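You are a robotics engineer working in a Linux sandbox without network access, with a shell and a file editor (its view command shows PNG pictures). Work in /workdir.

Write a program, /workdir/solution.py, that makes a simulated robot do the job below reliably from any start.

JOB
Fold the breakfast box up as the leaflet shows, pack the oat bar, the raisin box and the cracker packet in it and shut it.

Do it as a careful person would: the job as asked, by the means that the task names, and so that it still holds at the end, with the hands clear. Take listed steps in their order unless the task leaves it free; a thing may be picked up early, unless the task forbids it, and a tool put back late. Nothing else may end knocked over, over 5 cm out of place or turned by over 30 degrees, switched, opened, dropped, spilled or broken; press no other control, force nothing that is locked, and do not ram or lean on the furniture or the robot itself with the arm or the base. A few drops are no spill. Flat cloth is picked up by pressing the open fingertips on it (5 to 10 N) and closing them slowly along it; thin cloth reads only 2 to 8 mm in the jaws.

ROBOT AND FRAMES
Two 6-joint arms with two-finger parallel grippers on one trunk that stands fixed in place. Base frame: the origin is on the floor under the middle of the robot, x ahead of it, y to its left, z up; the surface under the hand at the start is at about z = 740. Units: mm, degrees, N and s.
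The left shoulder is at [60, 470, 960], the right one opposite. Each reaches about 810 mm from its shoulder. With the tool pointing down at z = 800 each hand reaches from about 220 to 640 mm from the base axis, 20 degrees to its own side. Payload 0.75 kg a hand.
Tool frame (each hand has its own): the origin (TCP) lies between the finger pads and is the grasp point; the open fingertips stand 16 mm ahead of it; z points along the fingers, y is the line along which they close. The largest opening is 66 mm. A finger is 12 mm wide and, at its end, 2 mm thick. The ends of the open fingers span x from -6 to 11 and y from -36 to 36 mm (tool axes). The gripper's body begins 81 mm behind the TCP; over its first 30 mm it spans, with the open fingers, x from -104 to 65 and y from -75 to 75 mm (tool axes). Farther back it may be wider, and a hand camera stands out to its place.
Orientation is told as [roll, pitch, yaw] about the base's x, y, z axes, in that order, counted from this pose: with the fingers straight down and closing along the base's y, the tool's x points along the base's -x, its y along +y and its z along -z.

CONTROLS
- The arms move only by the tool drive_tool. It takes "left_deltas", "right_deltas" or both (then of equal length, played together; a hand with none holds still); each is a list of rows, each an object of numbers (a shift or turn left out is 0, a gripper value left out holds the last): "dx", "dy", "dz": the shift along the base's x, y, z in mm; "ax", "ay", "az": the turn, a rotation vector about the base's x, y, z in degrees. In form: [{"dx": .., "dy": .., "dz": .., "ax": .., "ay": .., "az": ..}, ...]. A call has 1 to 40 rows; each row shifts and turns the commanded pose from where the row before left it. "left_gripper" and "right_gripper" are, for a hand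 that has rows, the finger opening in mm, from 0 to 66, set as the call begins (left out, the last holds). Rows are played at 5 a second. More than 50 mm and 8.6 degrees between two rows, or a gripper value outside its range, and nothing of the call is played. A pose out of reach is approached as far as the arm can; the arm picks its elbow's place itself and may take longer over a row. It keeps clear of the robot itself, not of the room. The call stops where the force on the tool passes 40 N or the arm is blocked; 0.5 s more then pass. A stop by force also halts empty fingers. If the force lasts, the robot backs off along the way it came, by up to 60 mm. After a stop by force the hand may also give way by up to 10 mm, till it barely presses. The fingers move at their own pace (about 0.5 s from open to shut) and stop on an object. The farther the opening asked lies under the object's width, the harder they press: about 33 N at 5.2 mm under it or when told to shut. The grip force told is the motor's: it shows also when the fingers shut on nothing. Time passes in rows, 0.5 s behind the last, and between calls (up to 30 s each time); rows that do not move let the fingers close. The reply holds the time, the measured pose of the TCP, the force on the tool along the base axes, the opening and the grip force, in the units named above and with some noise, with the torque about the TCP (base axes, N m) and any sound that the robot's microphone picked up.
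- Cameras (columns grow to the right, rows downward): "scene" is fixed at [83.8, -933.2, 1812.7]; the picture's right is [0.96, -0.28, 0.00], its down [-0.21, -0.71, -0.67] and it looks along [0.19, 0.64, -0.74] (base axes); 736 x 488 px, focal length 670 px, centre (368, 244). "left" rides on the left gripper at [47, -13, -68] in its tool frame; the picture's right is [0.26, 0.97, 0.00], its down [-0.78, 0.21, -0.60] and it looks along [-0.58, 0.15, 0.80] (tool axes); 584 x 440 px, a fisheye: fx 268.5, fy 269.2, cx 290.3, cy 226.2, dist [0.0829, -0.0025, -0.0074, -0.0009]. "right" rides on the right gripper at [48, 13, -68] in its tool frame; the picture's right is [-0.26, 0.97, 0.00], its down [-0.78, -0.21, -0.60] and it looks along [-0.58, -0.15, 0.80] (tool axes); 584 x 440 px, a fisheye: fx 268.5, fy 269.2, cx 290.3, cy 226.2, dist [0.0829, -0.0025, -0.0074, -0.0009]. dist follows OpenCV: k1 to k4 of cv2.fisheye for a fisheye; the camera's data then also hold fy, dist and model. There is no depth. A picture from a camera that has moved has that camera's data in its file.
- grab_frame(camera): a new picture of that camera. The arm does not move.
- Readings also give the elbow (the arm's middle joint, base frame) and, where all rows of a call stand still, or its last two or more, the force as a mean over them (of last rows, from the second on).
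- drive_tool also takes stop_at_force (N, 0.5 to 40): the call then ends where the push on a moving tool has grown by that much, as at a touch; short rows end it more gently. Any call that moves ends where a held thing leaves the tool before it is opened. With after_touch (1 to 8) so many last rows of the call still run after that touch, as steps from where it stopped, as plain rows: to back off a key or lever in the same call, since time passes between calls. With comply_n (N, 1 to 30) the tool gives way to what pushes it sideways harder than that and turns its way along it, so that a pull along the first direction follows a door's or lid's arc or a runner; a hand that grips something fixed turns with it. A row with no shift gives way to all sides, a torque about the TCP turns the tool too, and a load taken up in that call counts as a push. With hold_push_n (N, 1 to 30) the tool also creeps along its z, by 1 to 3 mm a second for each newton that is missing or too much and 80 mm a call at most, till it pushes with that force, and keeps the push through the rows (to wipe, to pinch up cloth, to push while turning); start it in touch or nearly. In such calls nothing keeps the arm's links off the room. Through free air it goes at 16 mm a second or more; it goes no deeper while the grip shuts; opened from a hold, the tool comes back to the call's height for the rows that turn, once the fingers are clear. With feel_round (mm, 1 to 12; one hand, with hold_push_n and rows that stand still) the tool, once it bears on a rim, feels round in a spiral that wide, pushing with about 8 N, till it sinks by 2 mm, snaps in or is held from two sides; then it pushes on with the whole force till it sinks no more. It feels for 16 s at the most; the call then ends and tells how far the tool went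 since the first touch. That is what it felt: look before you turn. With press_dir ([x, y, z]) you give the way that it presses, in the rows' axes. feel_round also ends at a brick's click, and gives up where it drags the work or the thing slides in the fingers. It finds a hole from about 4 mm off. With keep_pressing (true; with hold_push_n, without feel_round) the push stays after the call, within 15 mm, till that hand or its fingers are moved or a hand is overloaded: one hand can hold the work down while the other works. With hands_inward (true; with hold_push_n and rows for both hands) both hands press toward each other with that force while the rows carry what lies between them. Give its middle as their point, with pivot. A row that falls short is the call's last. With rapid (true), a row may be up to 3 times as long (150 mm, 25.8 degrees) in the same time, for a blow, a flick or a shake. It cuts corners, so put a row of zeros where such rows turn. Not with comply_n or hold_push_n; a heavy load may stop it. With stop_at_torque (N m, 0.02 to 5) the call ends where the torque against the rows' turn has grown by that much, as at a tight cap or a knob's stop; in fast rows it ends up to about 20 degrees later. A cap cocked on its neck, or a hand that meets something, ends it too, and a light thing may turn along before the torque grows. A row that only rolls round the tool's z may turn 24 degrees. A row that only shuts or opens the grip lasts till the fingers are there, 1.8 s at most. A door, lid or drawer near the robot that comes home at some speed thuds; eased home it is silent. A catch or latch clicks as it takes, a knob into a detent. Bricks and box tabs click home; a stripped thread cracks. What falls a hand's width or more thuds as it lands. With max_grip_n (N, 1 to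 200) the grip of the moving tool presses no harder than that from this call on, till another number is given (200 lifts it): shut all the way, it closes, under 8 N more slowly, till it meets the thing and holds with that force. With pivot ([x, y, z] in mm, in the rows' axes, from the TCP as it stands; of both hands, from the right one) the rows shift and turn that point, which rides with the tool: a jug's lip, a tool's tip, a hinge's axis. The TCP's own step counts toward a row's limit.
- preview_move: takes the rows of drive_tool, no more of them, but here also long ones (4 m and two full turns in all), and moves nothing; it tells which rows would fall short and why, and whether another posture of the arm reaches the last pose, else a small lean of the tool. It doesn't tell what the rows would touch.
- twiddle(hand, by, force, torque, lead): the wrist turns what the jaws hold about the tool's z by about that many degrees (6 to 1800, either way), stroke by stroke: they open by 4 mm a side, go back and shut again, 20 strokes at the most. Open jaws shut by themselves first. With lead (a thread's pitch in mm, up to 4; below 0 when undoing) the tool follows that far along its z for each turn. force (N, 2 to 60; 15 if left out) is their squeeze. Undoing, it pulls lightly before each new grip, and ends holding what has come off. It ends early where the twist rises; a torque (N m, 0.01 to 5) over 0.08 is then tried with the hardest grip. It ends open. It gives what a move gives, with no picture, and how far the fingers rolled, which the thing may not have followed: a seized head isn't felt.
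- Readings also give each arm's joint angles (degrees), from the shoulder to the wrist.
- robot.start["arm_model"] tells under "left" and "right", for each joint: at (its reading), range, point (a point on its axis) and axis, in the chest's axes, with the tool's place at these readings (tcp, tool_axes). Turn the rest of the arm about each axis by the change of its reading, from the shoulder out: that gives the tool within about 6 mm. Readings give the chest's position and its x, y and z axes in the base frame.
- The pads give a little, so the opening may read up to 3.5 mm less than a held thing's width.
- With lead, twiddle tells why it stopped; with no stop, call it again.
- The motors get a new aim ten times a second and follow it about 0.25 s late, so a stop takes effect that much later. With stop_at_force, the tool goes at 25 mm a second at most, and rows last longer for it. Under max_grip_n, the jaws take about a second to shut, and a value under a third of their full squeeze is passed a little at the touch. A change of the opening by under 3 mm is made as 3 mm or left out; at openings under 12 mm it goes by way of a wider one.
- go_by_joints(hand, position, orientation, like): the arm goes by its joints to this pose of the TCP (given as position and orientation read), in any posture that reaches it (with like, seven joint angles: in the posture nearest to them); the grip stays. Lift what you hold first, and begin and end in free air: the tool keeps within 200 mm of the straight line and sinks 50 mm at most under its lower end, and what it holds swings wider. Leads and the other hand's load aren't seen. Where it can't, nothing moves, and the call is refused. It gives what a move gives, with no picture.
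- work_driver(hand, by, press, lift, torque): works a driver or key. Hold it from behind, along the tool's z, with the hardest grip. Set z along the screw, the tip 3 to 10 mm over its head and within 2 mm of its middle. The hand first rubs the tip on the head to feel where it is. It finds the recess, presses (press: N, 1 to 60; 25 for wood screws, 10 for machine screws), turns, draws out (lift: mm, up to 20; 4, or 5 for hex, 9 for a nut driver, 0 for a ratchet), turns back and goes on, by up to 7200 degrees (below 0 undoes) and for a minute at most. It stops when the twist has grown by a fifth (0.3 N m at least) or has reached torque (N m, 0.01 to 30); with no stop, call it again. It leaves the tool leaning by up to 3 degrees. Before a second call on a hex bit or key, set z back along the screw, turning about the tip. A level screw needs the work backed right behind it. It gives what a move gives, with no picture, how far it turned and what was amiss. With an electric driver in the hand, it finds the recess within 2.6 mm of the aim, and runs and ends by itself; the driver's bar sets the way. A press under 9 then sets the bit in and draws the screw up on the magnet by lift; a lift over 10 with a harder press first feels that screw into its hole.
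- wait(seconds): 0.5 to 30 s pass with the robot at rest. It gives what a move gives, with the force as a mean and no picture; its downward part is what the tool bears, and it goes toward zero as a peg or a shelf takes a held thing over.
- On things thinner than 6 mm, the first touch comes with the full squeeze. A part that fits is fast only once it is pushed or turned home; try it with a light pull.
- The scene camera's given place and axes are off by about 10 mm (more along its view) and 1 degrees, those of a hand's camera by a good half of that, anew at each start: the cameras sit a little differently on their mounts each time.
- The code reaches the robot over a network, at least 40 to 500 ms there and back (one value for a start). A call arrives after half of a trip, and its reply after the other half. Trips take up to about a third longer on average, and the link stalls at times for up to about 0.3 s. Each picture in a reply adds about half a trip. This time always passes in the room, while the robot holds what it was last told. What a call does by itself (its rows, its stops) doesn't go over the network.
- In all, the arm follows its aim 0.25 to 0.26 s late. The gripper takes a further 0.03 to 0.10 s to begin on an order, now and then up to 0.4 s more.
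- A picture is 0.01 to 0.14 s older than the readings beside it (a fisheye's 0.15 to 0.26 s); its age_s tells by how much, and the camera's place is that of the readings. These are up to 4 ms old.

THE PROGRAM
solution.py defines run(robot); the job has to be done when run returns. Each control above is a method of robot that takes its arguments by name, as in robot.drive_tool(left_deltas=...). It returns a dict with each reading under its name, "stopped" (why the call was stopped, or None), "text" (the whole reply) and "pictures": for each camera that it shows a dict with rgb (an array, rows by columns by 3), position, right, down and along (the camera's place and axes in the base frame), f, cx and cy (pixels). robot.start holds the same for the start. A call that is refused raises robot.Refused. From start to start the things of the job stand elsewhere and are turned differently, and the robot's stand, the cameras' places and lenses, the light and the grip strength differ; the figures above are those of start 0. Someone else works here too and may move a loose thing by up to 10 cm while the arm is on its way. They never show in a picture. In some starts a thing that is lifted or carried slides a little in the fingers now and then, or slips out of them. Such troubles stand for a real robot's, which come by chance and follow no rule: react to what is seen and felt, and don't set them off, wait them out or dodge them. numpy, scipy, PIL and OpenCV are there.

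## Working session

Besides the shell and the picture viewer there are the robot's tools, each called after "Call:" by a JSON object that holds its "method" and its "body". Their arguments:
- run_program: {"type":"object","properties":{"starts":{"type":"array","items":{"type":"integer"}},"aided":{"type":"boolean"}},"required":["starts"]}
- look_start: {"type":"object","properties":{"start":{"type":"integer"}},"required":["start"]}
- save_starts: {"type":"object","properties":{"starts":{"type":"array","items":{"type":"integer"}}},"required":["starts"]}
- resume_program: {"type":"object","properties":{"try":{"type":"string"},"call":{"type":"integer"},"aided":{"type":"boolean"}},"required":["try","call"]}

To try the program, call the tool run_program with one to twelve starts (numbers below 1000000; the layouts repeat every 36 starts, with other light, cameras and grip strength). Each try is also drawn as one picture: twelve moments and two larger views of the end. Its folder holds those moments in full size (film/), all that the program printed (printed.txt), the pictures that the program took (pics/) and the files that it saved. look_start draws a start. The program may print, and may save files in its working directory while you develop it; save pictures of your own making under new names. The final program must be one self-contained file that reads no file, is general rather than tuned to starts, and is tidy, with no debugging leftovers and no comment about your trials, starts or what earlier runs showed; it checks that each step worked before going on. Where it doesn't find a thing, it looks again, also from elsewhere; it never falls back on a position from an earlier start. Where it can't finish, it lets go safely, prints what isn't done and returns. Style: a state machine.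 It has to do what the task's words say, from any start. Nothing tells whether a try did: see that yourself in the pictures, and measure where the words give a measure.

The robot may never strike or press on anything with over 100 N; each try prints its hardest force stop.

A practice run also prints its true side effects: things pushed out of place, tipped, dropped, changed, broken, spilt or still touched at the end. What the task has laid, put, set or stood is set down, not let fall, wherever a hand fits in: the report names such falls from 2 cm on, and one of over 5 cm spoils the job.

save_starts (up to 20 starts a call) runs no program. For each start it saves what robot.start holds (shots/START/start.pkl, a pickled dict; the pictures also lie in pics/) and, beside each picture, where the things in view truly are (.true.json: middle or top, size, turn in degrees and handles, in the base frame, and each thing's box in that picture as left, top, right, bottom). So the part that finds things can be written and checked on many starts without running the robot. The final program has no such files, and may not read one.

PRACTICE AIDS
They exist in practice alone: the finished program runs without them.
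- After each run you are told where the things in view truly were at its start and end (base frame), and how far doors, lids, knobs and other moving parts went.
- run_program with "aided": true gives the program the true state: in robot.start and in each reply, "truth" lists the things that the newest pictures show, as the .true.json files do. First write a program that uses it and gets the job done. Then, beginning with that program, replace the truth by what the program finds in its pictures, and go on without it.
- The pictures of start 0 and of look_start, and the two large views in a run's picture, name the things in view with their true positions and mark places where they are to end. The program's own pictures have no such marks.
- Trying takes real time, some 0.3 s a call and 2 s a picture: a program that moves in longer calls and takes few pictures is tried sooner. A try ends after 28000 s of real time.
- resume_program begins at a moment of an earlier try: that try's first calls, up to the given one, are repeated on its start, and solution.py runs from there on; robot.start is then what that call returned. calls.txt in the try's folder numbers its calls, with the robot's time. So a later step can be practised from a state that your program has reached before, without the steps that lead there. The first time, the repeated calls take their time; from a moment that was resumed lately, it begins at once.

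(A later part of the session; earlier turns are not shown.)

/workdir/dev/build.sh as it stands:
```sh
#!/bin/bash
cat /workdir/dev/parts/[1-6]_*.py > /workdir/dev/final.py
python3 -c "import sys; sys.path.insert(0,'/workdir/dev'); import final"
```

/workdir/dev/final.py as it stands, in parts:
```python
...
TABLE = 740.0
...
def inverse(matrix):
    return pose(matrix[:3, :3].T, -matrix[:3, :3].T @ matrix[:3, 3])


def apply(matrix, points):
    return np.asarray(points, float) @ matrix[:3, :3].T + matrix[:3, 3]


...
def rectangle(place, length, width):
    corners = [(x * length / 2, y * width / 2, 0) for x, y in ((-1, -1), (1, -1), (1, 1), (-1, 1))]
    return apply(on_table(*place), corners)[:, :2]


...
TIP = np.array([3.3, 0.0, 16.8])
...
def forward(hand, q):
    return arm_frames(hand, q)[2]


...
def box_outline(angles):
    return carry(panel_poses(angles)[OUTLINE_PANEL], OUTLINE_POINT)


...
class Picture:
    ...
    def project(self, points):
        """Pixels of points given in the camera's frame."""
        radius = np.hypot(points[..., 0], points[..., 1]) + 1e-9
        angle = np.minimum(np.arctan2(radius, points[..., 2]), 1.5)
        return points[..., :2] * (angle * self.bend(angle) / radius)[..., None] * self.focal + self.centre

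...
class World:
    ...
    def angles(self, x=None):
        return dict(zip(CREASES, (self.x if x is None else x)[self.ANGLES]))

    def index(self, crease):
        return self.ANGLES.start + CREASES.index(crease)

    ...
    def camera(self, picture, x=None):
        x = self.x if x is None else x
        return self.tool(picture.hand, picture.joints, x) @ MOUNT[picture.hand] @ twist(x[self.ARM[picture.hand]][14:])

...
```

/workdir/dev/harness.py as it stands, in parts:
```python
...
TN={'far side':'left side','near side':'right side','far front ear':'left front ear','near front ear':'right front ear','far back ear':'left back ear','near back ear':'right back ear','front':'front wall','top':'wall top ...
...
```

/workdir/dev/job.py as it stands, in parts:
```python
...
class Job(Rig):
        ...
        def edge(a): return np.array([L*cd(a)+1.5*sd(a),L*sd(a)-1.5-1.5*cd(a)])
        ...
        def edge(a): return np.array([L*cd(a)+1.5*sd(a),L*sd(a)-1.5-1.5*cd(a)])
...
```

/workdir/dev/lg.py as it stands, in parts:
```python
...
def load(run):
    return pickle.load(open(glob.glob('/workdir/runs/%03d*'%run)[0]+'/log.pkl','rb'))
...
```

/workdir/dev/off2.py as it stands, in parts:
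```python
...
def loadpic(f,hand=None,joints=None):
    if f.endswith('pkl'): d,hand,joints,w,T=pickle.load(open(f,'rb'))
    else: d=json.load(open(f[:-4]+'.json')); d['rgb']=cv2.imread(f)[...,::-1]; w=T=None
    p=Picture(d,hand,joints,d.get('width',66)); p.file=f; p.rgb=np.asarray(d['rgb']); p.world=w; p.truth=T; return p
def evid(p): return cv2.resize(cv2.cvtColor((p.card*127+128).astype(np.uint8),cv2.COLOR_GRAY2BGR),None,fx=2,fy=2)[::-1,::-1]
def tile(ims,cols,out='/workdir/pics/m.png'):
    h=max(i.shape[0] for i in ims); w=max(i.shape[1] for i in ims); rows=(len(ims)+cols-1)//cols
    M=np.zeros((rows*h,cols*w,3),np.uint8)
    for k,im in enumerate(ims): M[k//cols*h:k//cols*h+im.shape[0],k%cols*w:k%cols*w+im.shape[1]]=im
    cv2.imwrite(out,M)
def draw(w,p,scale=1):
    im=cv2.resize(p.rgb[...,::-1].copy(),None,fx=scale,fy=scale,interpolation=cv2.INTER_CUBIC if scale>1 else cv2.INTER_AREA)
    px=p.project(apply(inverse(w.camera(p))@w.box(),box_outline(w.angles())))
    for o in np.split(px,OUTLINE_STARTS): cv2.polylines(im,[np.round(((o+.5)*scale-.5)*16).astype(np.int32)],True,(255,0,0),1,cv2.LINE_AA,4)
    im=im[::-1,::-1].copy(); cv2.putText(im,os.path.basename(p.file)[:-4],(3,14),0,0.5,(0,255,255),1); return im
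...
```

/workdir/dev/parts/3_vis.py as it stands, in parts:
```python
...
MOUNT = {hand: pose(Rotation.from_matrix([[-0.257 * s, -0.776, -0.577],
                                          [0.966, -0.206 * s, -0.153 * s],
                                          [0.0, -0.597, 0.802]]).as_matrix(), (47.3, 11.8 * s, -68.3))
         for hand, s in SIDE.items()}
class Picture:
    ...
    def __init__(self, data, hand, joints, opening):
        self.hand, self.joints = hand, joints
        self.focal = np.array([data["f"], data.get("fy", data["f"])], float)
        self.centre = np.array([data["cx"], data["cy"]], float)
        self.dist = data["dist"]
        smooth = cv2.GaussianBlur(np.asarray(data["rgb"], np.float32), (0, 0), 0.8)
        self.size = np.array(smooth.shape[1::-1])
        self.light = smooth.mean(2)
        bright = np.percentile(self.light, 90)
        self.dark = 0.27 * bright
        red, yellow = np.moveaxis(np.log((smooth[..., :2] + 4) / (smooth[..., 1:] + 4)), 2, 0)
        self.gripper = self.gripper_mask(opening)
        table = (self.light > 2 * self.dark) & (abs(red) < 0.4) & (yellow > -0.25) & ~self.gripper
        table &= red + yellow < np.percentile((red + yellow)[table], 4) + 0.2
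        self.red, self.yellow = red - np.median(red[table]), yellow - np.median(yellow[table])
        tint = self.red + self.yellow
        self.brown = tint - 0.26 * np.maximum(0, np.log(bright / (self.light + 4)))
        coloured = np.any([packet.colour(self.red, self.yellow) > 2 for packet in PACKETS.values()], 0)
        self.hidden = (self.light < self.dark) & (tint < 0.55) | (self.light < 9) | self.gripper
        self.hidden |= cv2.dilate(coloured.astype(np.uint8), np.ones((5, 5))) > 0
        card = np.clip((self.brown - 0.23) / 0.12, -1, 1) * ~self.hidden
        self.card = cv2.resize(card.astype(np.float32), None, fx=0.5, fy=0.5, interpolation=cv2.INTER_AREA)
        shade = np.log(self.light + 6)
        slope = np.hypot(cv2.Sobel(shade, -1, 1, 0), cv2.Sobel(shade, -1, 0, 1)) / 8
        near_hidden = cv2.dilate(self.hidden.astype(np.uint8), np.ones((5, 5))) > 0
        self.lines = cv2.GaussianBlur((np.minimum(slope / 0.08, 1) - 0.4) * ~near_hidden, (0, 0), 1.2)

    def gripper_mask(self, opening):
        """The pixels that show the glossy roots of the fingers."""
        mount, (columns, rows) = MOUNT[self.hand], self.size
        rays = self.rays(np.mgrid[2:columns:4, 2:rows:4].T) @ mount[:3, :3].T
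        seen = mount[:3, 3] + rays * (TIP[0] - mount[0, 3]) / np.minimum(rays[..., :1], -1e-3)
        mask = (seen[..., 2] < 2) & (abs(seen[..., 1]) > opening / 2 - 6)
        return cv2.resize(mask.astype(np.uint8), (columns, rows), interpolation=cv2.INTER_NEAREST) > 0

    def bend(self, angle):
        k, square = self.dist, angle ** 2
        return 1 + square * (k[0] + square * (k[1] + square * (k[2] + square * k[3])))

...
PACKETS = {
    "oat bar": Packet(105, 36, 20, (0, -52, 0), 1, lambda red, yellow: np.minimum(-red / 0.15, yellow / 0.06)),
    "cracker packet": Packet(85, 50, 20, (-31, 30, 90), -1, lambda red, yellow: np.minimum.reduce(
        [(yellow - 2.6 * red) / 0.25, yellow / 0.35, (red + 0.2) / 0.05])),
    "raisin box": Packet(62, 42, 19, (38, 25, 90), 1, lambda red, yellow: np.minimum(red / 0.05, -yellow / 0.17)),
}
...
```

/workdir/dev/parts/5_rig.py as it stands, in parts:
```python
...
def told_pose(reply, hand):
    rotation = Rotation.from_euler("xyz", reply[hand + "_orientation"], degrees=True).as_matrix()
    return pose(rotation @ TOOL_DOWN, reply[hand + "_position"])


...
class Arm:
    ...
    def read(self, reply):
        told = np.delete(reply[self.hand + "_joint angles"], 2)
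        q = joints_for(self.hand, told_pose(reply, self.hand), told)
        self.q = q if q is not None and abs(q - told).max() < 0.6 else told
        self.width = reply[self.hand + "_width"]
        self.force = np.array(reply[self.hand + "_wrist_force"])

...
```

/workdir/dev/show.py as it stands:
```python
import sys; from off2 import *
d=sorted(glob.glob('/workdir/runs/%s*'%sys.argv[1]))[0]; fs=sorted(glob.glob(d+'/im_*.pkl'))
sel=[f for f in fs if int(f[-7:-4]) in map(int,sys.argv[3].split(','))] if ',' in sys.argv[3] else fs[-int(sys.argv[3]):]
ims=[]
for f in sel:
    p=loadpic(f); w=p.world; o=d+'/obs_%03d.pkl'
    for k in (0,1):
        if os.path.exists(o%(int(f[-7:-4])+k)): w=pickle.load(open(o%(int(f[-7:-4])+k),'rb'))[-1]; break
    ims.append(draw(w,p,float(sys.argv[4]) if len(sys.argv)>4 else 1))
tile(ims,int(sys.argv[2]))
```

```bash
cd /workdir; bash dev/C.sh | sed 's/ ERR\[[^]]*\]//g'
```

```text
== 096_start0
move_packet:o:b nudge_packet:o:b move_packet:o:b move_packet:r:b move_packet:c:p 
  !!Setback at moving the packets aside: the cracker packet is not in the fingers let_go (83) drag_blank (93) (111) nip:n:s (122) sweep:n:s (152) move_box (163) nip:f:s (175) sweep:f:s (208) move_box (219) ear:n:n:b:e "226 right hand out of reach, approached as far as the a" (237) ear:f:f:b:e (255) ear:n:n:f:e (273) ear:f:f:f:e (291) nip:i (302 inner 10) break_wall_top (322 front 31) lock_front "334 heard: click, click" (340 front 90 inner 99) move_box (357) break_back_wall (373 lid -1) raise_back_wall (385 lid -1) start_wing:n (402 lid -2 nw 16) wing:n sweep:n:w (432 lid -2 nw 89) start_wing:f (449 lid -2 fw 16) wing:f sweep:f:w (484 lid -1 fw 97) tuck (498 lid -1 tuck 22/55 fw 97) move_box (509 tuck 23/55 fw 97) tuck (526 lid -1 tuck 62) move_packet:o:b (543 lid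 -1 tuck 62) move_packet:c:p (560 lid -1 tuck 62 nw 89) move_packet:r:b (577 lid -1 tuck 62 nw 89) shut_lid (600 lid 94 tuck 59/85) 
  !!The box is folded, packed and shut. END 600 t 1049.3
== 096_start2
move_packet:c:p move_packet:o:b (57) drag_blank (67) drag_blank (77) (95) nip:n:s (106) sweep:n:s (132) sweep:n:s (161) sweep:n:s (198) move_box (209) nip:f:s (221) sweep:f:s (254) move_box (265) ear:n:n:b:e (283) ear:f:f:b:e (301) ear:n:n:f:e (319) ear:f:f:f:e (337) nip:i (348 inner 10) break_wall_top (368 front 29) lock_front "380 heard: click, click" (386 front 90 inner 99) move_box (403) break_back_wall (419 lid -1) raise_back_wall (431 lid -1) start_wing:n (448 lid -1 nw 17) wing:n sweep:n:w (478 lid -2 nw 89) start_wing:f (495 lid -2 fw 16) wing:f sweep:f:w (530 lid -1 nw 89 fw 97) tuck (545 lid -1 tuck 58) move_packet:o:b STOP554:left tool (562 nw 89) move_packet:o:b (579 nw 89) move_packet:c:p (596 nw 89) move_packet:r:b (613 nw 89) move_box (624 nw 89) shut_lid (651 lid 94 tuck 71/85) 
  !!The box is folded, packed and shut. END 651 t 1113.3
== 096_start3
move_packet:c:p move_packet:r:b move_packet:o:b (75) drag_blank (85) drag_blank (95) (113) nip:n:s (125) sweep:n:s (159) move_box (170) nip:f:s (182) sweep:f:s (215) move_box (226) ear:n:n:b:e (244) ear:f:f:b:e (262) ear:n:n:f:e (280) ear:f:f:f:e (298) nip:i (309 inner 10) break_wall_top (329 front 29) lock_front "341 heard: click, click" (347 front 90 top 70/80 inner 99) move_box (364) break_back_wall (380 lid -1) raise_back_wall (392 lid -1) start_wing:n (409 lid -1 ns 91 nw 17) wing:n sweep:n:w (439 lid -1 ns 91 nw 90) start_wing:f (456 lid -1 ns 92 nw 90 fw 16) wing:f sweep:f:w (488 lid -1 ns 92 nw 90 fw 98) tuck (503 lid -2 tuck 57 ns 92 nw 90 fw 98) move_packet:o:b (520) move_packet:c:p (541) move_packet:r:b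 (558) shut_lid (581 lid 94 tuck 71/85 fw 97) 
  !!The box is folded, packed and shut. END 581 t 1205.8
== 096_start4
move_packet:o:b move_packet:c:p move_packet:r:b (68) drag_blank (78) (96) nip:n:s (107) sweep:n:s (138) move_box (149) nip:f:s (161) sweep:f:s (194) move_box (205) ear:n:n:b:e (223) ear:f:f:b:e (241) ear:n:n:f:e (259) ear:f:f:f:e (277) nip:i (288 inner 11) break_wall_top (308 front 30) lock_front "320 heard: click, click" (326 front 90 top 91/80 inner 99) move_box (343) break_back_wall (359 lid -1) raise_back_wall (371 lid -1) start_wing:n (388 lid -2 nw 17) wing:n sweep:n:w (417 lid -1 nw 89) start_wing:f (434 lid -2 nw 89 fw 16) wing:f sweep:f:w (469 lid -1 fw 99) tuck (484 lid -2 tuck 58 fw 99) move_packet:o:b (501) move_packet:c:p (518) move_packet:r:b (535) move_box (546) shut_lid (569 lid 94 tuck 59/85) 
  !!The box is folded, packed and shut. END 569 t 1133.8
== 096_start6
move_packet:o:b move_packet:r:b (55) drag_blank (65) drag_blank (75) (93) nip:n:s (104) sweep:n:s (137) move_box (148) nip:f:s (160) sweep:f:s (193) move_box (204) ear:n:n:b:e "211 right hand out of reach, approached as far as the a" (222) ear:f:f:b:e (240) ear:n:n:f:e (258) ear:f:f:f:e (276) nip:i (287 inner 11) break_wall_top (307 front 28) lock_front "319 heard: click, click" (325 front 90 top 70/80 inner 99) move_box (342) break_back_wall (358 lid -1) raise_back_wall (370 lid -1) start_wing:n (387 lid -2 nw 17) wing:n sweep:n:w (416 lid -1 nw 42/90) wing:n sweep:n:w (438 lid -1 nw 48/94) move_box (449 nw 48/94) wing:n sweep:n:w (471 lid -1 nw 42/97) wing:n sweep:n:w (495 lid -1 nw 51/99) move_box (506 nw 51/99) wing:n sweep:n:w (528 lid -1 nw 42/100) wing:n sweep:n:w (552 lid -1 nw 47/101) move_box (563 nw 47/101) wing:n sweep:n:w (587 lid -2 nw 45/102) wing:n sweep:n:w (611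 lid -1 nw 42/102) let_go 
  !!Gave up (near wing: 12 tries). Not done: the lid's wings, the lid's flap, packing, s END 615 t 1160.1
== 096_start9
let_go 
  !!Gave up (no free place for the oat bar). Not done: moving the packets aside, laying  END 26 t 41.4
```

```bash
cd /workdir/dev; cat off2.py; cat t32.py; python3 show.py 096_start6 2 415,416 1.3
```

```text
from harness import *
import glob
def loadpic(f,hand=None,joints=None):
    if f.endswith('pkl'): d,hand,joints,w,T=pickle.load(open(f,'rb'))
    else: d=json.load(open(f[:-4]+'.json')); d['rgb']=cv2.imread(f)[...,::-1]; w=T=None
    p=Picture(d,hand,joints,d.get('width',66)); p.file=f; p.rgb=np.asarray(d['rgb']); p.world=w; p.truth=T; return p
def evid(p): return cv2.resize(cv2.cvtColor((p.card*127+128).astype(np.uint8),cv2.COLOR_GRAY2BGR),None,fx=2,fy=2)[::-1,::-1]
def tile(ims,cols,out='/workdir/pics/m.png'):
    h=max(i.shape[0] for i in ims); w=max(i.shape[1] for i in ims); rows=(len(ims)+cols-1)//cols
    M=np.zeros((rows*h,cols*w,3),np.uint8)
    for k,im in enumerate(ims): M[k//cols*h:k//cols*h+im.shape[0],k%cols*w:k%cols*w+im.shape[1]]=im
    cv2.imwrite(out,M)
def draw(w,p,scale=1):
    im=cv2.resize(p.rgb[...,::-1].copy(),None,fx=scale,fy=scale,interpolation=cv2.INTER_CUBIC if scale>1 else cv2.INTER_AREA)
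    px=p.project(apply(inverse(w.camera(p))@w.box(),box_outline(w.angles())))
    for o in np.split(px,OUTLINE_STARTS): cv2.polylines(im,[np.round(((o+.5)*scale-.5)*16).astype(np.int32)],True,(255,0,0),1,cv2.LINE_AA,4)
    im=im[::-1,::-1].copy(); cv2.putText(im,os.path.basename(p.file)[:-4],(3,14),0,0.5,(0,255,255),1); return im
np.set_printoptions(precision=1,suppress=True,linewidth=200)
from off2 import *
from multiprocessing import Pool
def one(f):
    b,pics,doubts,panels,T,w0=pickle.load(open(f,'rb'))
    if len(pics)<2 or not doubts: return None
    ps=[loadpic(*q) for q in pics]; ok=b.observe(ps,doubts,panels); out=[]
    n=max(t['n'] for t in T.values())
    for k in doubts:
        t=T.get('breakfast box '+TN[k])
        if t and t['n']>=n-1: out.append((k,b.angles()[k],t['now']))
    return f[14:-4],ok,b.fit,b.place()-w0.place(),out
fs=[f for r in sys.argv[1].split(',') for f in sorted(glob.glob('/workdir/runs/%s*/obs_*.pkl'%r))]
R=[r for r in Pool(2).map(one,fs) if r]
E={}
for f,ok,fit,dp,out in R:
    for k,a,t in out: E.setdefault(k.split()[-1],[]).append(a-t)
    bad=['%s %.0f/%.0f'%(SH[k],a,t) for k,a,t in out if abs(a-t)>(7 if 'ear' not in k else 15)]
    if bad or not ok: print(f,ok,fit,*bad)
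print(len(R),'fit',np.mean([r[2] for r in R],0),'dp',np.mean([r[3] for r in R],0),{k:'%.1f'%np.median(np.abs(v)) for k,v in E.items()})
```

View /workdir/pics/m.png

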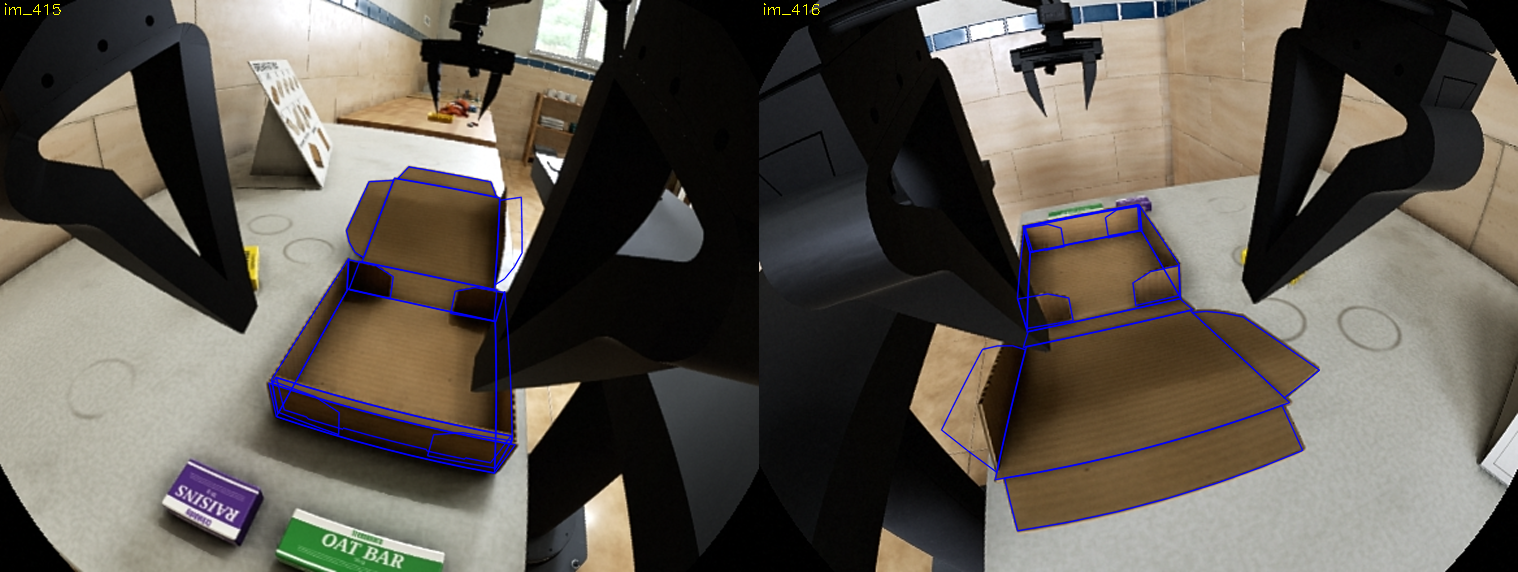

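```bash
cd /workdir/dev; cat > t33.py <<'P'
from off2 import *
ims=[]
for d in sorted(glob.glob('/workdir/runs/096*'))[:5]+['/workdir/runs/087_start7','/workdir/runs/087_start8','/workdir/runs/095_start1']:
    n=[int(l.split()[1]) for l in open(d+'/log.txt') if l.strip().startswith('survey') and ' nw ' in l][0]
    b,pics,doubts,panels,T,w=pickle.load(open(d+'/obs_%03d.pkl'%n,'rb'))
    p=loadpic(*pics[1]); ims+=[draw(w,p,0.66),cv2.resize(evid(p),None,fx=0.66,fy=0.66)]
tile(ims,4)
P
python3 t33.py
```

```text
(no output)
```

View /workdir/pics/m.png

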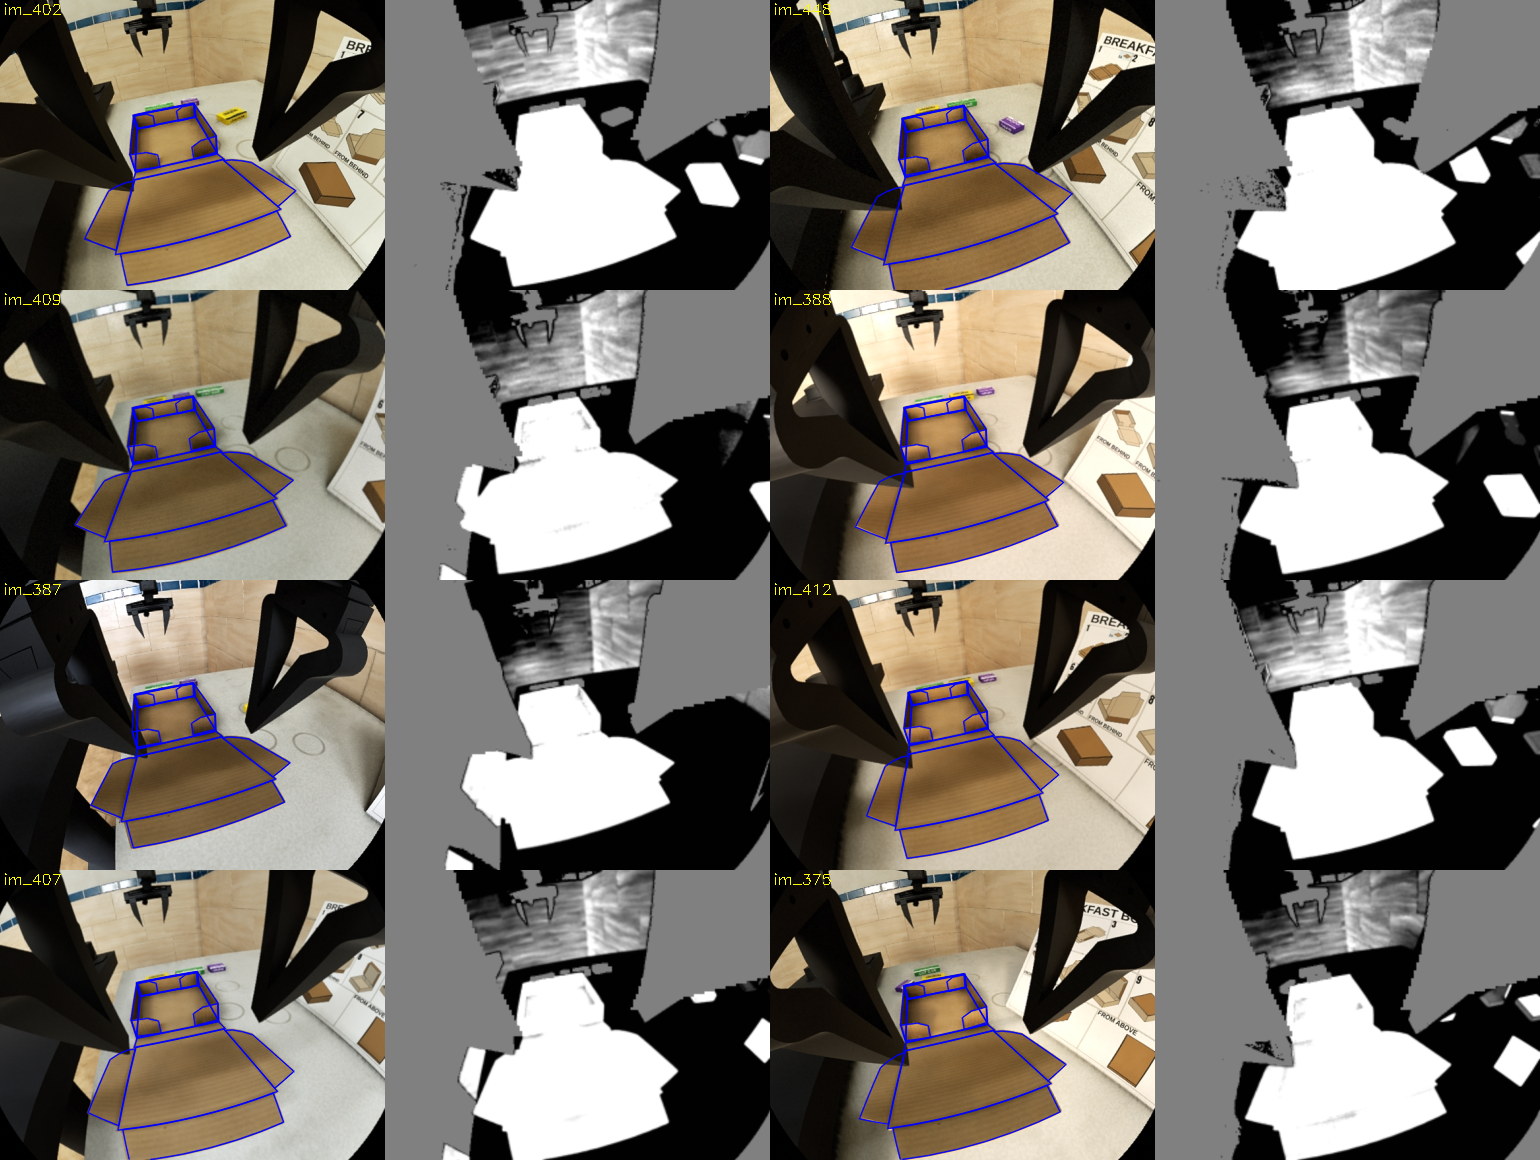

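```bash
cd /workdir/dev; cat > t34.py <<'P'
from off2 import *
from multiprocessing import Pool
def one(f):
    b,pics,doubts,panels,T,w=pickle.load(open(f,'rb')); out=[]
    for q in pics:
        p=loadpic(*q); cam=w.camera(p)
        ang=w.angles(); n=max(t['n'] for t in T.values())
        for k in ang:
            t=T.get('breakfast box '+TN[k])
            if t and t['n']>=n-1: ang[k]=t['now']
        px=p.project(apply(inverse(cam)@w.box(),box_outline(ang))); m=np.zeros(p.light.shape,np.uint8)
        for o in np.split(px,OUTLINE_STARTS): cv2.fillPoly(m,[np.round(o).astype(np.int32)],1)
        rays=p.rays(np.mgrid[0:584,0:440].T)@cam[:3,:3].T
        hit=cam[:3,3]+rays*((TABLE-cam[2,3])/np.minimum(rays[...,2:],-1e-3))
        card=(p.brown>0.3)&~p.hidden
        table=(abs(p.red)<0.05)&(abs(p.yellow)<0.06)&(p.light>2*p.dark)&~p.gripper
        tl=np.median(p.light[table]); 
        c=card&(cv2.erode(m,np.ones((7,7)))>0); fl=card&(cv2.dilate(m,np.ones((15,15)))==0)&(hit[...,0]<300)&(hit[...,0]>150)&(abs(hit[...,1])<400)
        if c.sum()>2000:
            F=lambda s:[np.percentile(p.light[s]/tl,(5,50,97)),np.median(p.red[s]),np.median(p.yellow[s])]
            out.append((f.split('/')[3],p.hand,F(c),F(fl) if fl.sum()>500 else None))
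    return out
fs=[f for r in ('087','096') for f in sorted(glob.glob('/workdir/runs/%s*/obs_*.pkl'%r))[::2]]
R=sum(Pool(2).map(one,fs),[])
for key in sorted(set(r[:2] for r in R)):
    rs=[r for r in R if r[:2]==key]; fl=[r[3] for r in rs if r[3]]
    s=lambda L:'med %.2f (p5 %.2f, p97 %.2f/max %.2f) r %.2f y %.2f'%(np.median([x[0][1] for x in L]),np.median([x[0][0] for x in L]),np.median([x[0][2] for x in L]),max(x[0][2] for x in L),np.median([x[1] for x in L]),np.median([x[2] for x in L]))
    print(*key,'card',s([r[2] for r in rs]),'| floor',len(fl),s(fl) if fl else '')
P
python3 t34.py
```

```text
087_start1 left card med 0.66 (p5 0.14, p97 0.81/max 0.99) r 0.19 y 0.38 | floor 0 
087_start1 right card med 0.71 (p5 0.35, p97 0.77/max 1.42) r 0.19 y 0.38 | floor 0 
087_start7 left card med 0.64 (p5 0.20, p97 0.75/max 0.83) r 0.21 y 0.38 | floor 0 
087_start7 right card med 0.66 (p5 0.25, p97 0.73/max 0.77) r 0.20 y 0.38 | floor 0 
087_start8 left card med 0.56 (p5 0.10, p97 0.75/max 0.78) r 0.22 y 0.35 | floor 1 med 0.94 (p5 0.88, p97 1.02/max 1.02) r 0.12 y 0.22
087_start8 right card med 0.67 (p5 0.41, p97 0.75/max 0.98) r 0.18 y 0.32 | floor 22 med 0.84 (p5 0.75, p97 0.94/max 1.06) r 0.15 y 0.28
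087_start9 left card med 0.69 (p5 0.52, p97 0.77/max 0.81) r 0.20 y 0.39 | floor 17 med 0.88 (p5 0.82, p97 0.92/max 0.95) r 0.11 y 0.26
087_start9 right card med 0.66 (p5 0.25, p97 0.77/max 0.78) r 0.20 y 0.39 | floor 10 med 0.71 (p5 0.33, p97 0.83/max 0.88) r 0.18 y 0.34
096_start0 left card med 0.69 (p5 0.19, p97 0.76/max 0.78) r 0.19 y 0.38 | floor 0 
096_start0 right card med 0.63 (p5 0.26, p97 0.73/max 0.78) r 0.19 y 0.41 | floor 1 med 0.53 (p5 0.43, p97 0.62/max 0.62) r 0.23 y 0.43
096_start2 left card med 0.62 (p5 0.11, p97 0.80/max 0.84) r 0.21 y 0.39 | floor 0 
096_start2 right card med 0.62 (p5 0.40, p97 0.72/max 1.25) r 0.20 y 0.38 | floor 0 
096_start3 left card med 0.62 (p5 0.25, p97 0.73/max 0.90) r 0.19 y 0.35 | floor 9 med 0.91 (p5 0.85, p97 1.08/max 1.13) r 0.14 y 0.24
096_start3 right card med 0.63 (p5 0.24, p97 0.70/max 0.78) r 0.18 y 0.35 | floor 15 med 0.81 (p5 0.72, p97 0.89/max 1.02) r 0.16 y 0.31
096_start4 left card med 0.65 (p5 0.17, p97 0.81/max 0.85) r 0.20 y 0.36 | floor 0 
096_start4 right card med 0.68 (p5 0.34, p97 0.76/max 0.89) r 0.20 y 0.35 | floor 1 med 0.61 (p5 0.52, p97 0.72/max 0.72) r 0.20 y 0.36
096_start6 left card med 0.60 (p5 0.26, p97 0.71/max 0.81) r 0.21 y 0.33 | floor 14 med 0.94 (p5 0.87, p97 1.02/max 1.13) r 0.14 y 0.21
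096_start6 right card med 0.48 (p5 0.24, p97 0.70/max 0.80) r 0.22 y 0.36 | floor 20 med 0.81 (p5 0.68, p97 0.92/max 0.98) r 0.18 y 0.26
096_start9 left card med 0.69 (p5 0.58, p97 0.76/max 0.78) r 0.19 y 0.39 | floor 4 med 0.83 (p5 0.62, p97 0.90/max 0.92) r 0.12 y 0.28
```

```bash
cd /workdir/dev; time python3 t32.py 087,095,096 2>&1 | sed 's/np.int64//g' | cut -c1-250
```

```text
087_start7/obs_337 True ((297), 323) top 70/80
087_start7/obs_609 True ((316), 365) tuck 109/54
087_start7/obs_631 True ((407), 433) tuck 53/85
087_start8/obs_621 True ((346), 368) tuck 68/85
096_start0/obs_498 True ((276), 287) tuck 22/55
096_start0/obs_600 True ((395), 420) tuck 59/85
096_start2/obs_651 True ((347), 377) tuck 71/85
096_start3/obs_347 True ((263), 274) top 70/80
096_start3/obs_581 True ((339), 363) tuck 71/85
096_start4/obs_326 True ((266), 284) top 91/80
096_start4/obs_569 True ((359), 378) tuck 59/85
096_start6/obs_325 True ((263), 276) top 70/80
096_start6/obs_416 True ((230), 239) nw 42/90
096_start6/obs_438 True ((241), 247) nw 48/94
096_start6/obs_471 True ((230), 237) nw 42/97
096_start6/obs_495 True ((243), 251) nw 51/99
096_start6/obs_528 True ((228), 235) nw 42/100
096_start6/obs_552 True ((238), 246) nw 47/101
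096_start6/obs_587 True ((231), 237) nw 45/102
096_start6/obs_611 True ((242), 248) nw 42/102
180 fit [281.4 302. ] dp [ 0.  -0.1  0. ] {'ear': '1.3', 'inner': '1.2', 'front': '0.8', 'top': '2.7', 'back': '1.1', 'lid': '1.0', 'wing': '2.3', 'tuck': '14.3'}
real	1m18.309s
user	2m33.252s
sys	0m0.958s
```

```bash
cd /workdir; python3 - <<'P'
p='dev/parts/3_vis.py'; s=open(p).read()
old=s[s.index('        self.gripper = self.gripper_mask(opening)'):s.index('    def bend(self')]
new='''        self.gripper, off_table = self.masks(opening)
        table = (self.light > 2 * self.dark) & (abs(red) < 0.4) & (yellow > -0.25) & ~self.gripper
        table &= red + yellow < np.percentile((red + yellow)[table], 4) + 0.2
        self.red, self.yellow = red - np.median(red[table]), yellow - np.median(yellow[table])
        tint = self.red + self.yellow
        self.brown = tint - 0.26 * np.maximum(0, np.log(bright / (self.light + 4)))
        coloured = np.any([packet.colour(self.red, self.yellow) > 2 for packet in PACKETS.values()], 0)
        self.hidden = (self.light < self.dark) & (tint < 0.55) | (self.light < 9) | self.gripper
        self.hidden |= cv2.dilate(coloured.astype(np.uint8), np.ones((5, 5))) > 0
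        shade = np.log(self.light + 6)
        # The room's floor has nearly the card's colour, but it is paler.
        pale = shade - np.median(shade[table]) - 1.5 * (tint - 0.5)
        most = np.where(off_table, np.clip((-0.17 - pale) / 0.12, -0.3, 1), 1)
        card = np.clip((self.brown - 0.23) / 0.12, -1, most) * ~self.hidden
        self.card = cv2.resize(card.astype(np.float32), None, fx=0.5, fy=0.5, interpolation=cv2.INTER_AREA)
        slope = np.hypot(cv2.Sobel(shade, -1, 1, 0), cv2.Sobel(shade, -1, 0, 1)) / 8
        near_hidden = cv2.dilate(self.hidden.astype(np.uint8), np.ones((5, 5))) > 0
        self.lines = cv2.GaussianBlur((np.minimum(slope / 0.08, 1) - 0.4) * ~near_hidden, (0, 0), 1.2)

    def masks(self, opening):
        """The pixels that show the glossy roots of the fingers, and those that may look past the table's near edge."""
        columns, rows = self.size
        rays = self.rays(np.mgrid[2:columns:4, 2:rows:4].T)

        def on_plane(camera, axis, level):
            ways = rays @ camera[:3, :3].T
            return camera[:3, 3] + ways * (level - camera[axis, 3]) / np.minimum(ways[..., [axis]], -1e-3)

        seen = on_plane(MOUNT[self.hand], 0, TIP[0])
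        gripper = (seen[..., 2] < 2) & (abs(seen[..., 1]) > opening / 2 - 6)
        off_table = on_plane(forward(self.hand, self.joints) @ MOUNT[self.hand], 2, TABLE)[..., 0] < 320
        return [cv2.resize(mask.astype(np.uint8), (columns, rows), interpolation=cv2.INTER_NEAREST) > 0
                for mask in (gripper, off_table)]

'''
s=s.replace(old,new); open(p,'w').write(s)
P
bash dev/build.sh; cd dev; python3 t32.py 087,095,096 2>&1 | sed 's/np.int64//g' | cut -c1-250; python3 t33.py
```

```text
087_start7/obs_337 True ((297), 323) top 70/80
087_start7/obs_609 True ((316), 365) tuck 109/54
087_start7/obs_631 True ((407), 433) tuck 53/85
087_start8/obs_621 True ((346), 368) tuck 68/85
087_start9/obs_125 True ((294), 299) nfe -15/0 nbe -36/0
087_start9/obs_346 True ((302), 328) top 91/80
096_start0/obs_498 True ((276), 287) tuck 22/55
096_start0/obs_600 True ((395), 420) tuck 59/85
096_start2/obs_651 True ((347), 377) tuck 71/85
096_start3/obs_347 True ((263), 274) top 70/80
096_start3/obs_581 True ((339), 363) tuck 71/85
096_start4/obs_326 True ((266), 284) top 91/80
096_start4/obs_569 True ((359), 378) tuck 59/85
096_start6/obs_325 True ((263), 276) top 70/80
180 fit [282.3 303. ] dp [ 0.  -0.1  0. ] {'ear': '1.3', 'inner': '1.2', 'front': '0.8', 'top': '2.7', 'back': '1.1', 'lid': '1.0', 'wing': '2.3', 'tuck': '14.3'}
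```

View /workdir/pics/m.png

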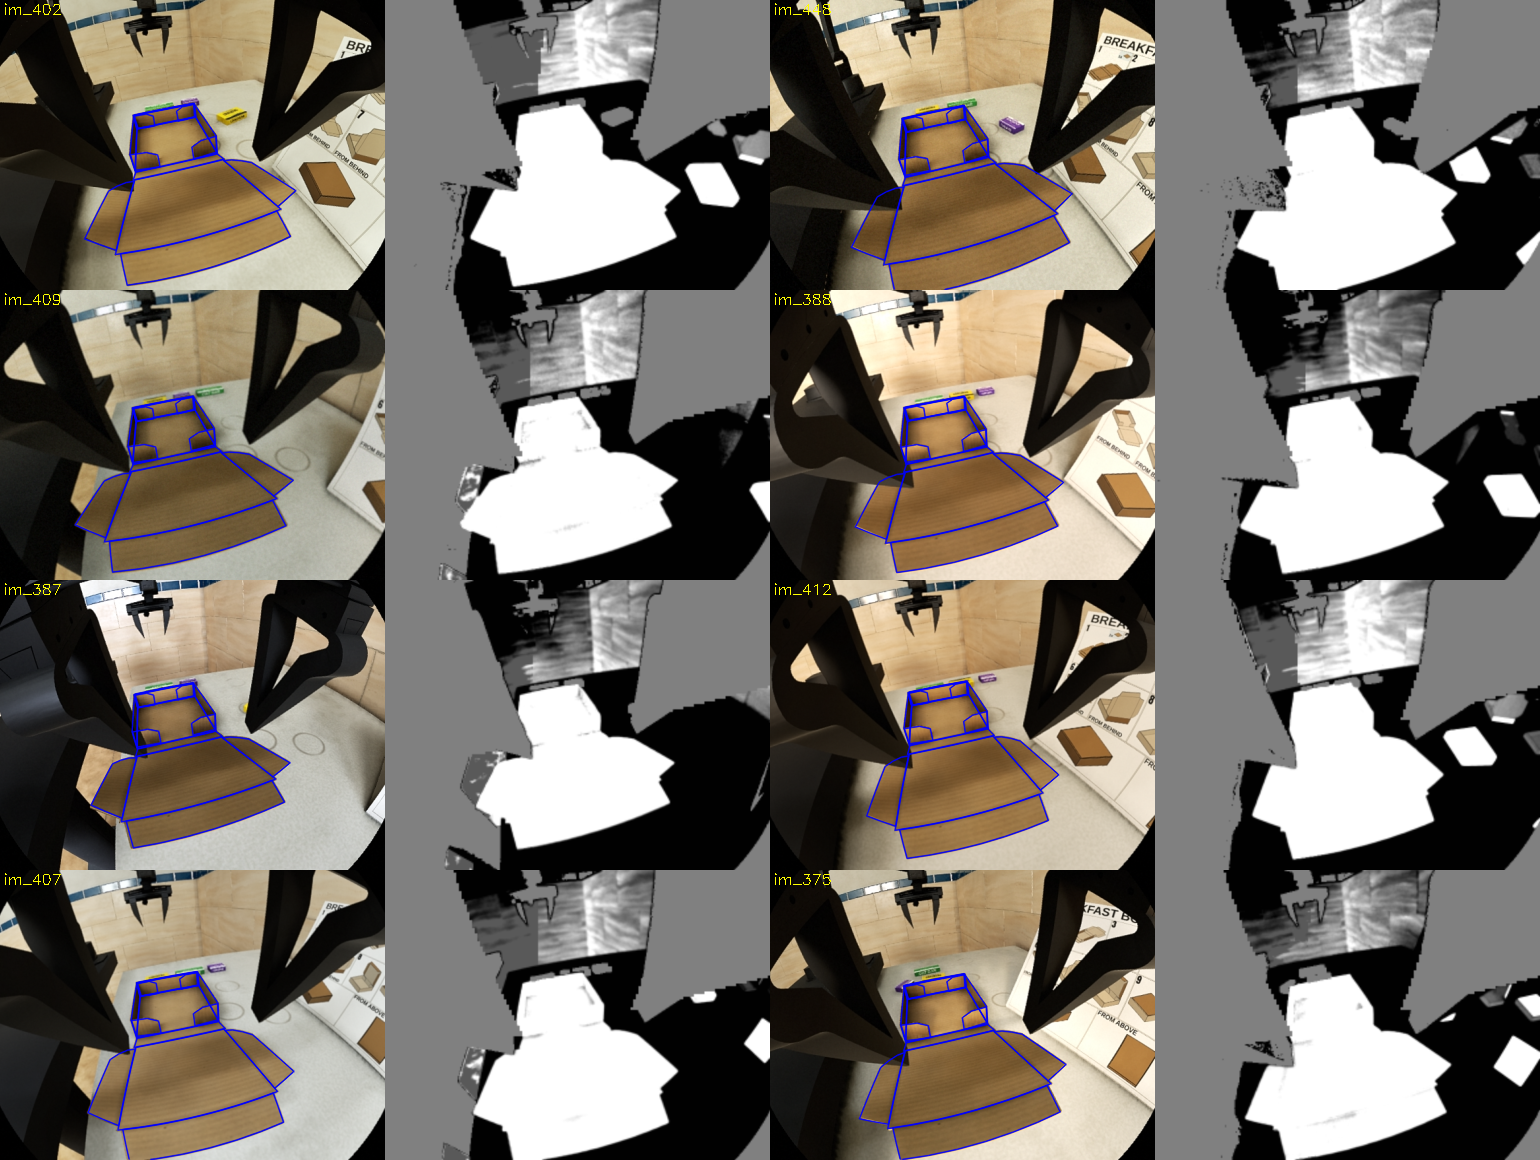

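```bash
cd /workdir/dev; python3 show.py 096_start0 2 497,498 1.2; grep -A12 'SIDE_WALLS 95' ../runs/096_start2/log.txt | sed 's/  */ /g' | cut -c1-200;  grep -A8 'SIDE_WALLS 161' ../runs/096_start2/log.txt | sed 's/  */ /g' | cut -c1-200; head -40 ../runs/096_start0/log.txt | sed 's/  */ /g' | cut -c1-200; cat ../runs/096_start9/log.txt | sed 's/  */ /g' | cut -c1-200
```

```text
FIND_BOX 0
MAKE_ROOM 12
 packets 14 oat [237 214 -71]e[-0.9 0.9 0.9] cra [503 199 201]e[2.4 2.8 0.0] rai [385 205 282]e[0.5 4.0 1.6]
 packets 16 oat [236 215 289]e[-1.8 1.7 1.0]
 packets 18 cra [499 197 201]e[-2.0 1.3 -0.1]
 packets 20 rai [383 203 281]e[-1.4 2.5 0.8]
 packets 22 oat [236 216 289]e[-2.2 2.7 0.9]
 > move_packet oat bar
 PREVIEW left hand would fall short: row 3 (row 3: the arm would meet the robot's body; short by 43.0 mm and 0.0 degrees; no clear posture reaches the last pose from here; it does with the tool turned
 PREVIEW left hand would fall short: row 2 (row 2: the arm would meet the robot's body; short by 27.0 mm and 3.0 degrees; no clear posture reaches the last pose from here; it does with the tool turned
 PREVIEW left hand would fall short: row 3 (row 3: the arm would meet the robot's body; short by 44.0 mm and 1.0 degrees; no clear posture reaches the last pose from here; it does with the tool turned
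 PREVIEW left hand would fall short: row 9 (row 9: the arm would meet the robot's body; short by 47.0 mm and 2.0 degrees; no clear posture reaches the last pose from here; it does with the tool turned
 PREVIEW left hand would fall short: row 9 (row 9: the arm would meet the robot's body; short by 52.0 mm and 0.0 degrees; no clear posture reaches the last pose from here; it does with the tool turned
 PREVIEW left hand would fall short: row 2 (row 2: the arm would meet the robot's body; short by 23.0 mm and 3.0 degrees; no clear posture reaches the last pose from here; it does with the tool turned
 PREVIEW left hand would fall short: row 8 (row 8: the arm would meet the robot's body; short by 58.0 mm and 6.0 degrees; no clear posture reaches the last pose from here; it does with the tool turned
 PREVIEW left hand would fall short: row 4 (row 4: the arm would meet the robot's body; short by 52.0 mm and 2.0 degrees; no clear posture reaches the last pose from here; it does with the tool turned
 PREVIEW left hand would fall short: row 9 (row 9: the arm would meet the robot's body; short by 42.0 mm and 2.0 degrees; no clear posture reaches the last pose from here; it does with the tool turned
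 PREVIEW left hand would fall short: row 9 (row 9: the arm would meet the robot's body; short by 33.0 mm and 3.0 degrees; no clear posture reaches the last pose from here; it does with the tool turned
 > nudge_packet oat bar
MAKE_ROOM 38
 packets 40 oat [297 245 288]e[-1.6 1.7 0.4]
 > move_packet oat bar
 packets 43 oat [296 245 288]e[-3.3 2.0 0.4]
 packets 52 oat [374 351 0.0]e[-2.3 1.8 0.0]
MAKE_ROOM 52
 packets 54 rai [383 204 281]e[-1.5 2.5 0.9]
 > move_packet raisin box
 packets 57 rai [381 202 281]e[-2.9 1.1 0.9]
 packets 66 rai [490 352 1.0]e[-2.5 2.3 1.4]
MAKE_ROOM 66
 packets 68 cra [499 197 201]e[-1.9 0.7 -0.2]
 > move_packet cracker packet
 packets 71 cra [499 197 202]e[-2.4 0.7 1.0]
PRINT Setback at moving the packets aside: the cracker packet is not in the fingers
 > let_go
MAKE_ROOM 78
 packets 80 cra [589 188 198]e[0.8 1.8 0.8]
MAKE_ROOM 80
LAY_OUT 80
 blank 83 t118 [345 -88 -24] err [0.2 3.0 0.4] 227/235
FIND_BOX 0
MAKE_ROOM 12
 packets 14 oat [340 336 234]e[3.5 3.9 -0.8] cra [448 304 71]e[1.2 -0.1 0.3] rai [595 310 118]e[3.3 -1.2 -0.4]
 packets 16 oat [337 330 234]e[1.5 -2.4 -0.5]
 packets 18 cra [447 301 71]e[0.0 -2.6 -0.3]
 packets 20 rai [592 307 118]e[0.1 -4.0 -0.1]
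 packets 22 oat [337 330 234]e[1.0 -1.7 -0.6]
 > let_go
PRINT Gave up (no free place for the oat bar). Not done: moving the packets aside, laying the blank out, the side walls, the ears, the front wall, moving the tray, the back wall, the lid's wings, the 
END 26 t 41.4
```

View /workdir/pics/m.png

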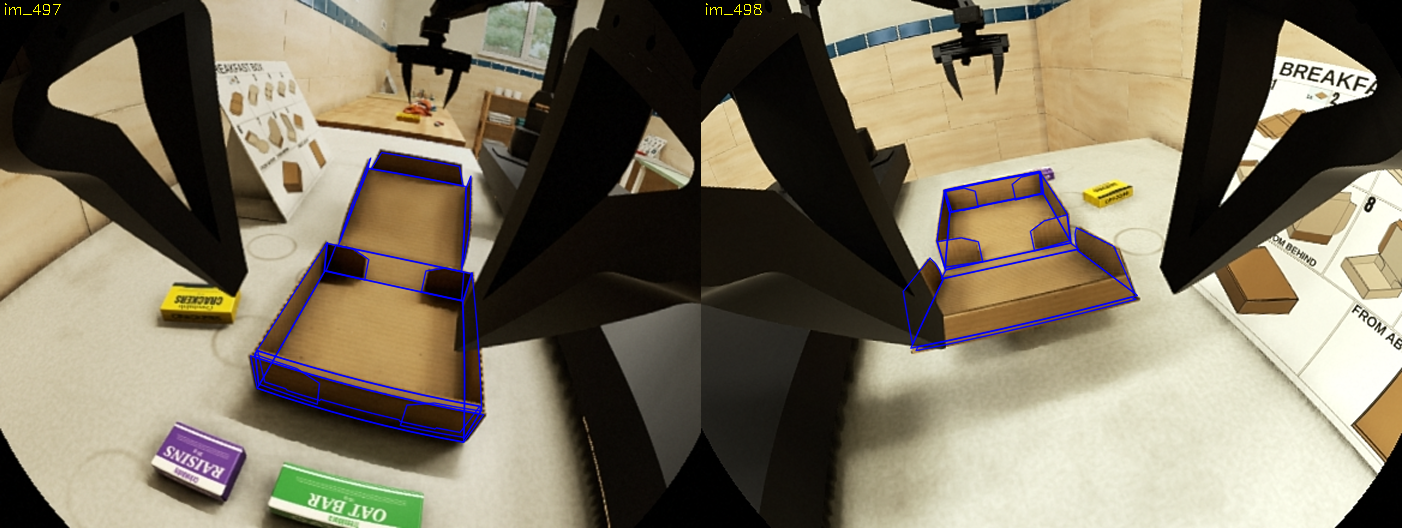

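```bash
cd /workdir/dev; cat > t35.py <<'P'
from off2 import *
ims=[]
for s in range(20):
    st=pickle.load(open('/workdir/shots/%d/start.pkl'%s,'rb')); d=st['pictures']['scene']
    xs,ys=np.meshgrid(np.arange(900,100,-3.2),np.arange(700,-450,-3.2),indexing='ij')
    P=np.stack([xs,ys,0*xs+740],-1)-d['position']; z=P@d['along']
    u=P@d['right']/z*d['f']+d['cx']; v=P@d['down']/z*d['f']+d['cy']
    im=cv2.remap(np.asarray(d['rgb'])[...,::-1],u.astype('f4'),v.astype('f4'),cv2.INTER_LINEAR)
    T=lambda x,y:(int((700-y)/3.2),int((900-x)/3.2))
    cv2.rectangle(im,T(315,372),T(650,180),(0,0,255),1); cv2.line(im,T(100,470),T(900,470),(255,0,0),1); cv2.putText(im,str(s),(3,14),0,0.5,(0,255,255),2); ims.append(im)
tile(ims,5)
P
python3 t35.py;  grep -B1 -A3 'sweep near side' ../runs/096_start2/log.txt | sed 's/  */ /g' | cut -c1-200
```

```text
 survey 106 t184 [406 -57 1.7] err [1.1 4.5 0.1] 299/303 ns 6/(7.1)
 > sweep near side
SIDE_WALLS 129
 survey 132 t216 [405 -55 1.9] err [1.3 4.9 0.2] 302/305 ns 8/(8.9) nbe -3/0.1
 > sweep near side
SIDE_WALLS 158
 survey 161 t251 [406 -54 2.2] err [1.3 4.9 0.1] 298/304 ns 7/(9.1)
 > sweep near side
SIDE_WALLS 195
 survey 198 t293 [412 -49 2.8] err [0.8 5.8 0.1] 310/331 ns 89/(87.2) nfe -38/-36.0 nbe -35/-36.0
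 > move_box
```

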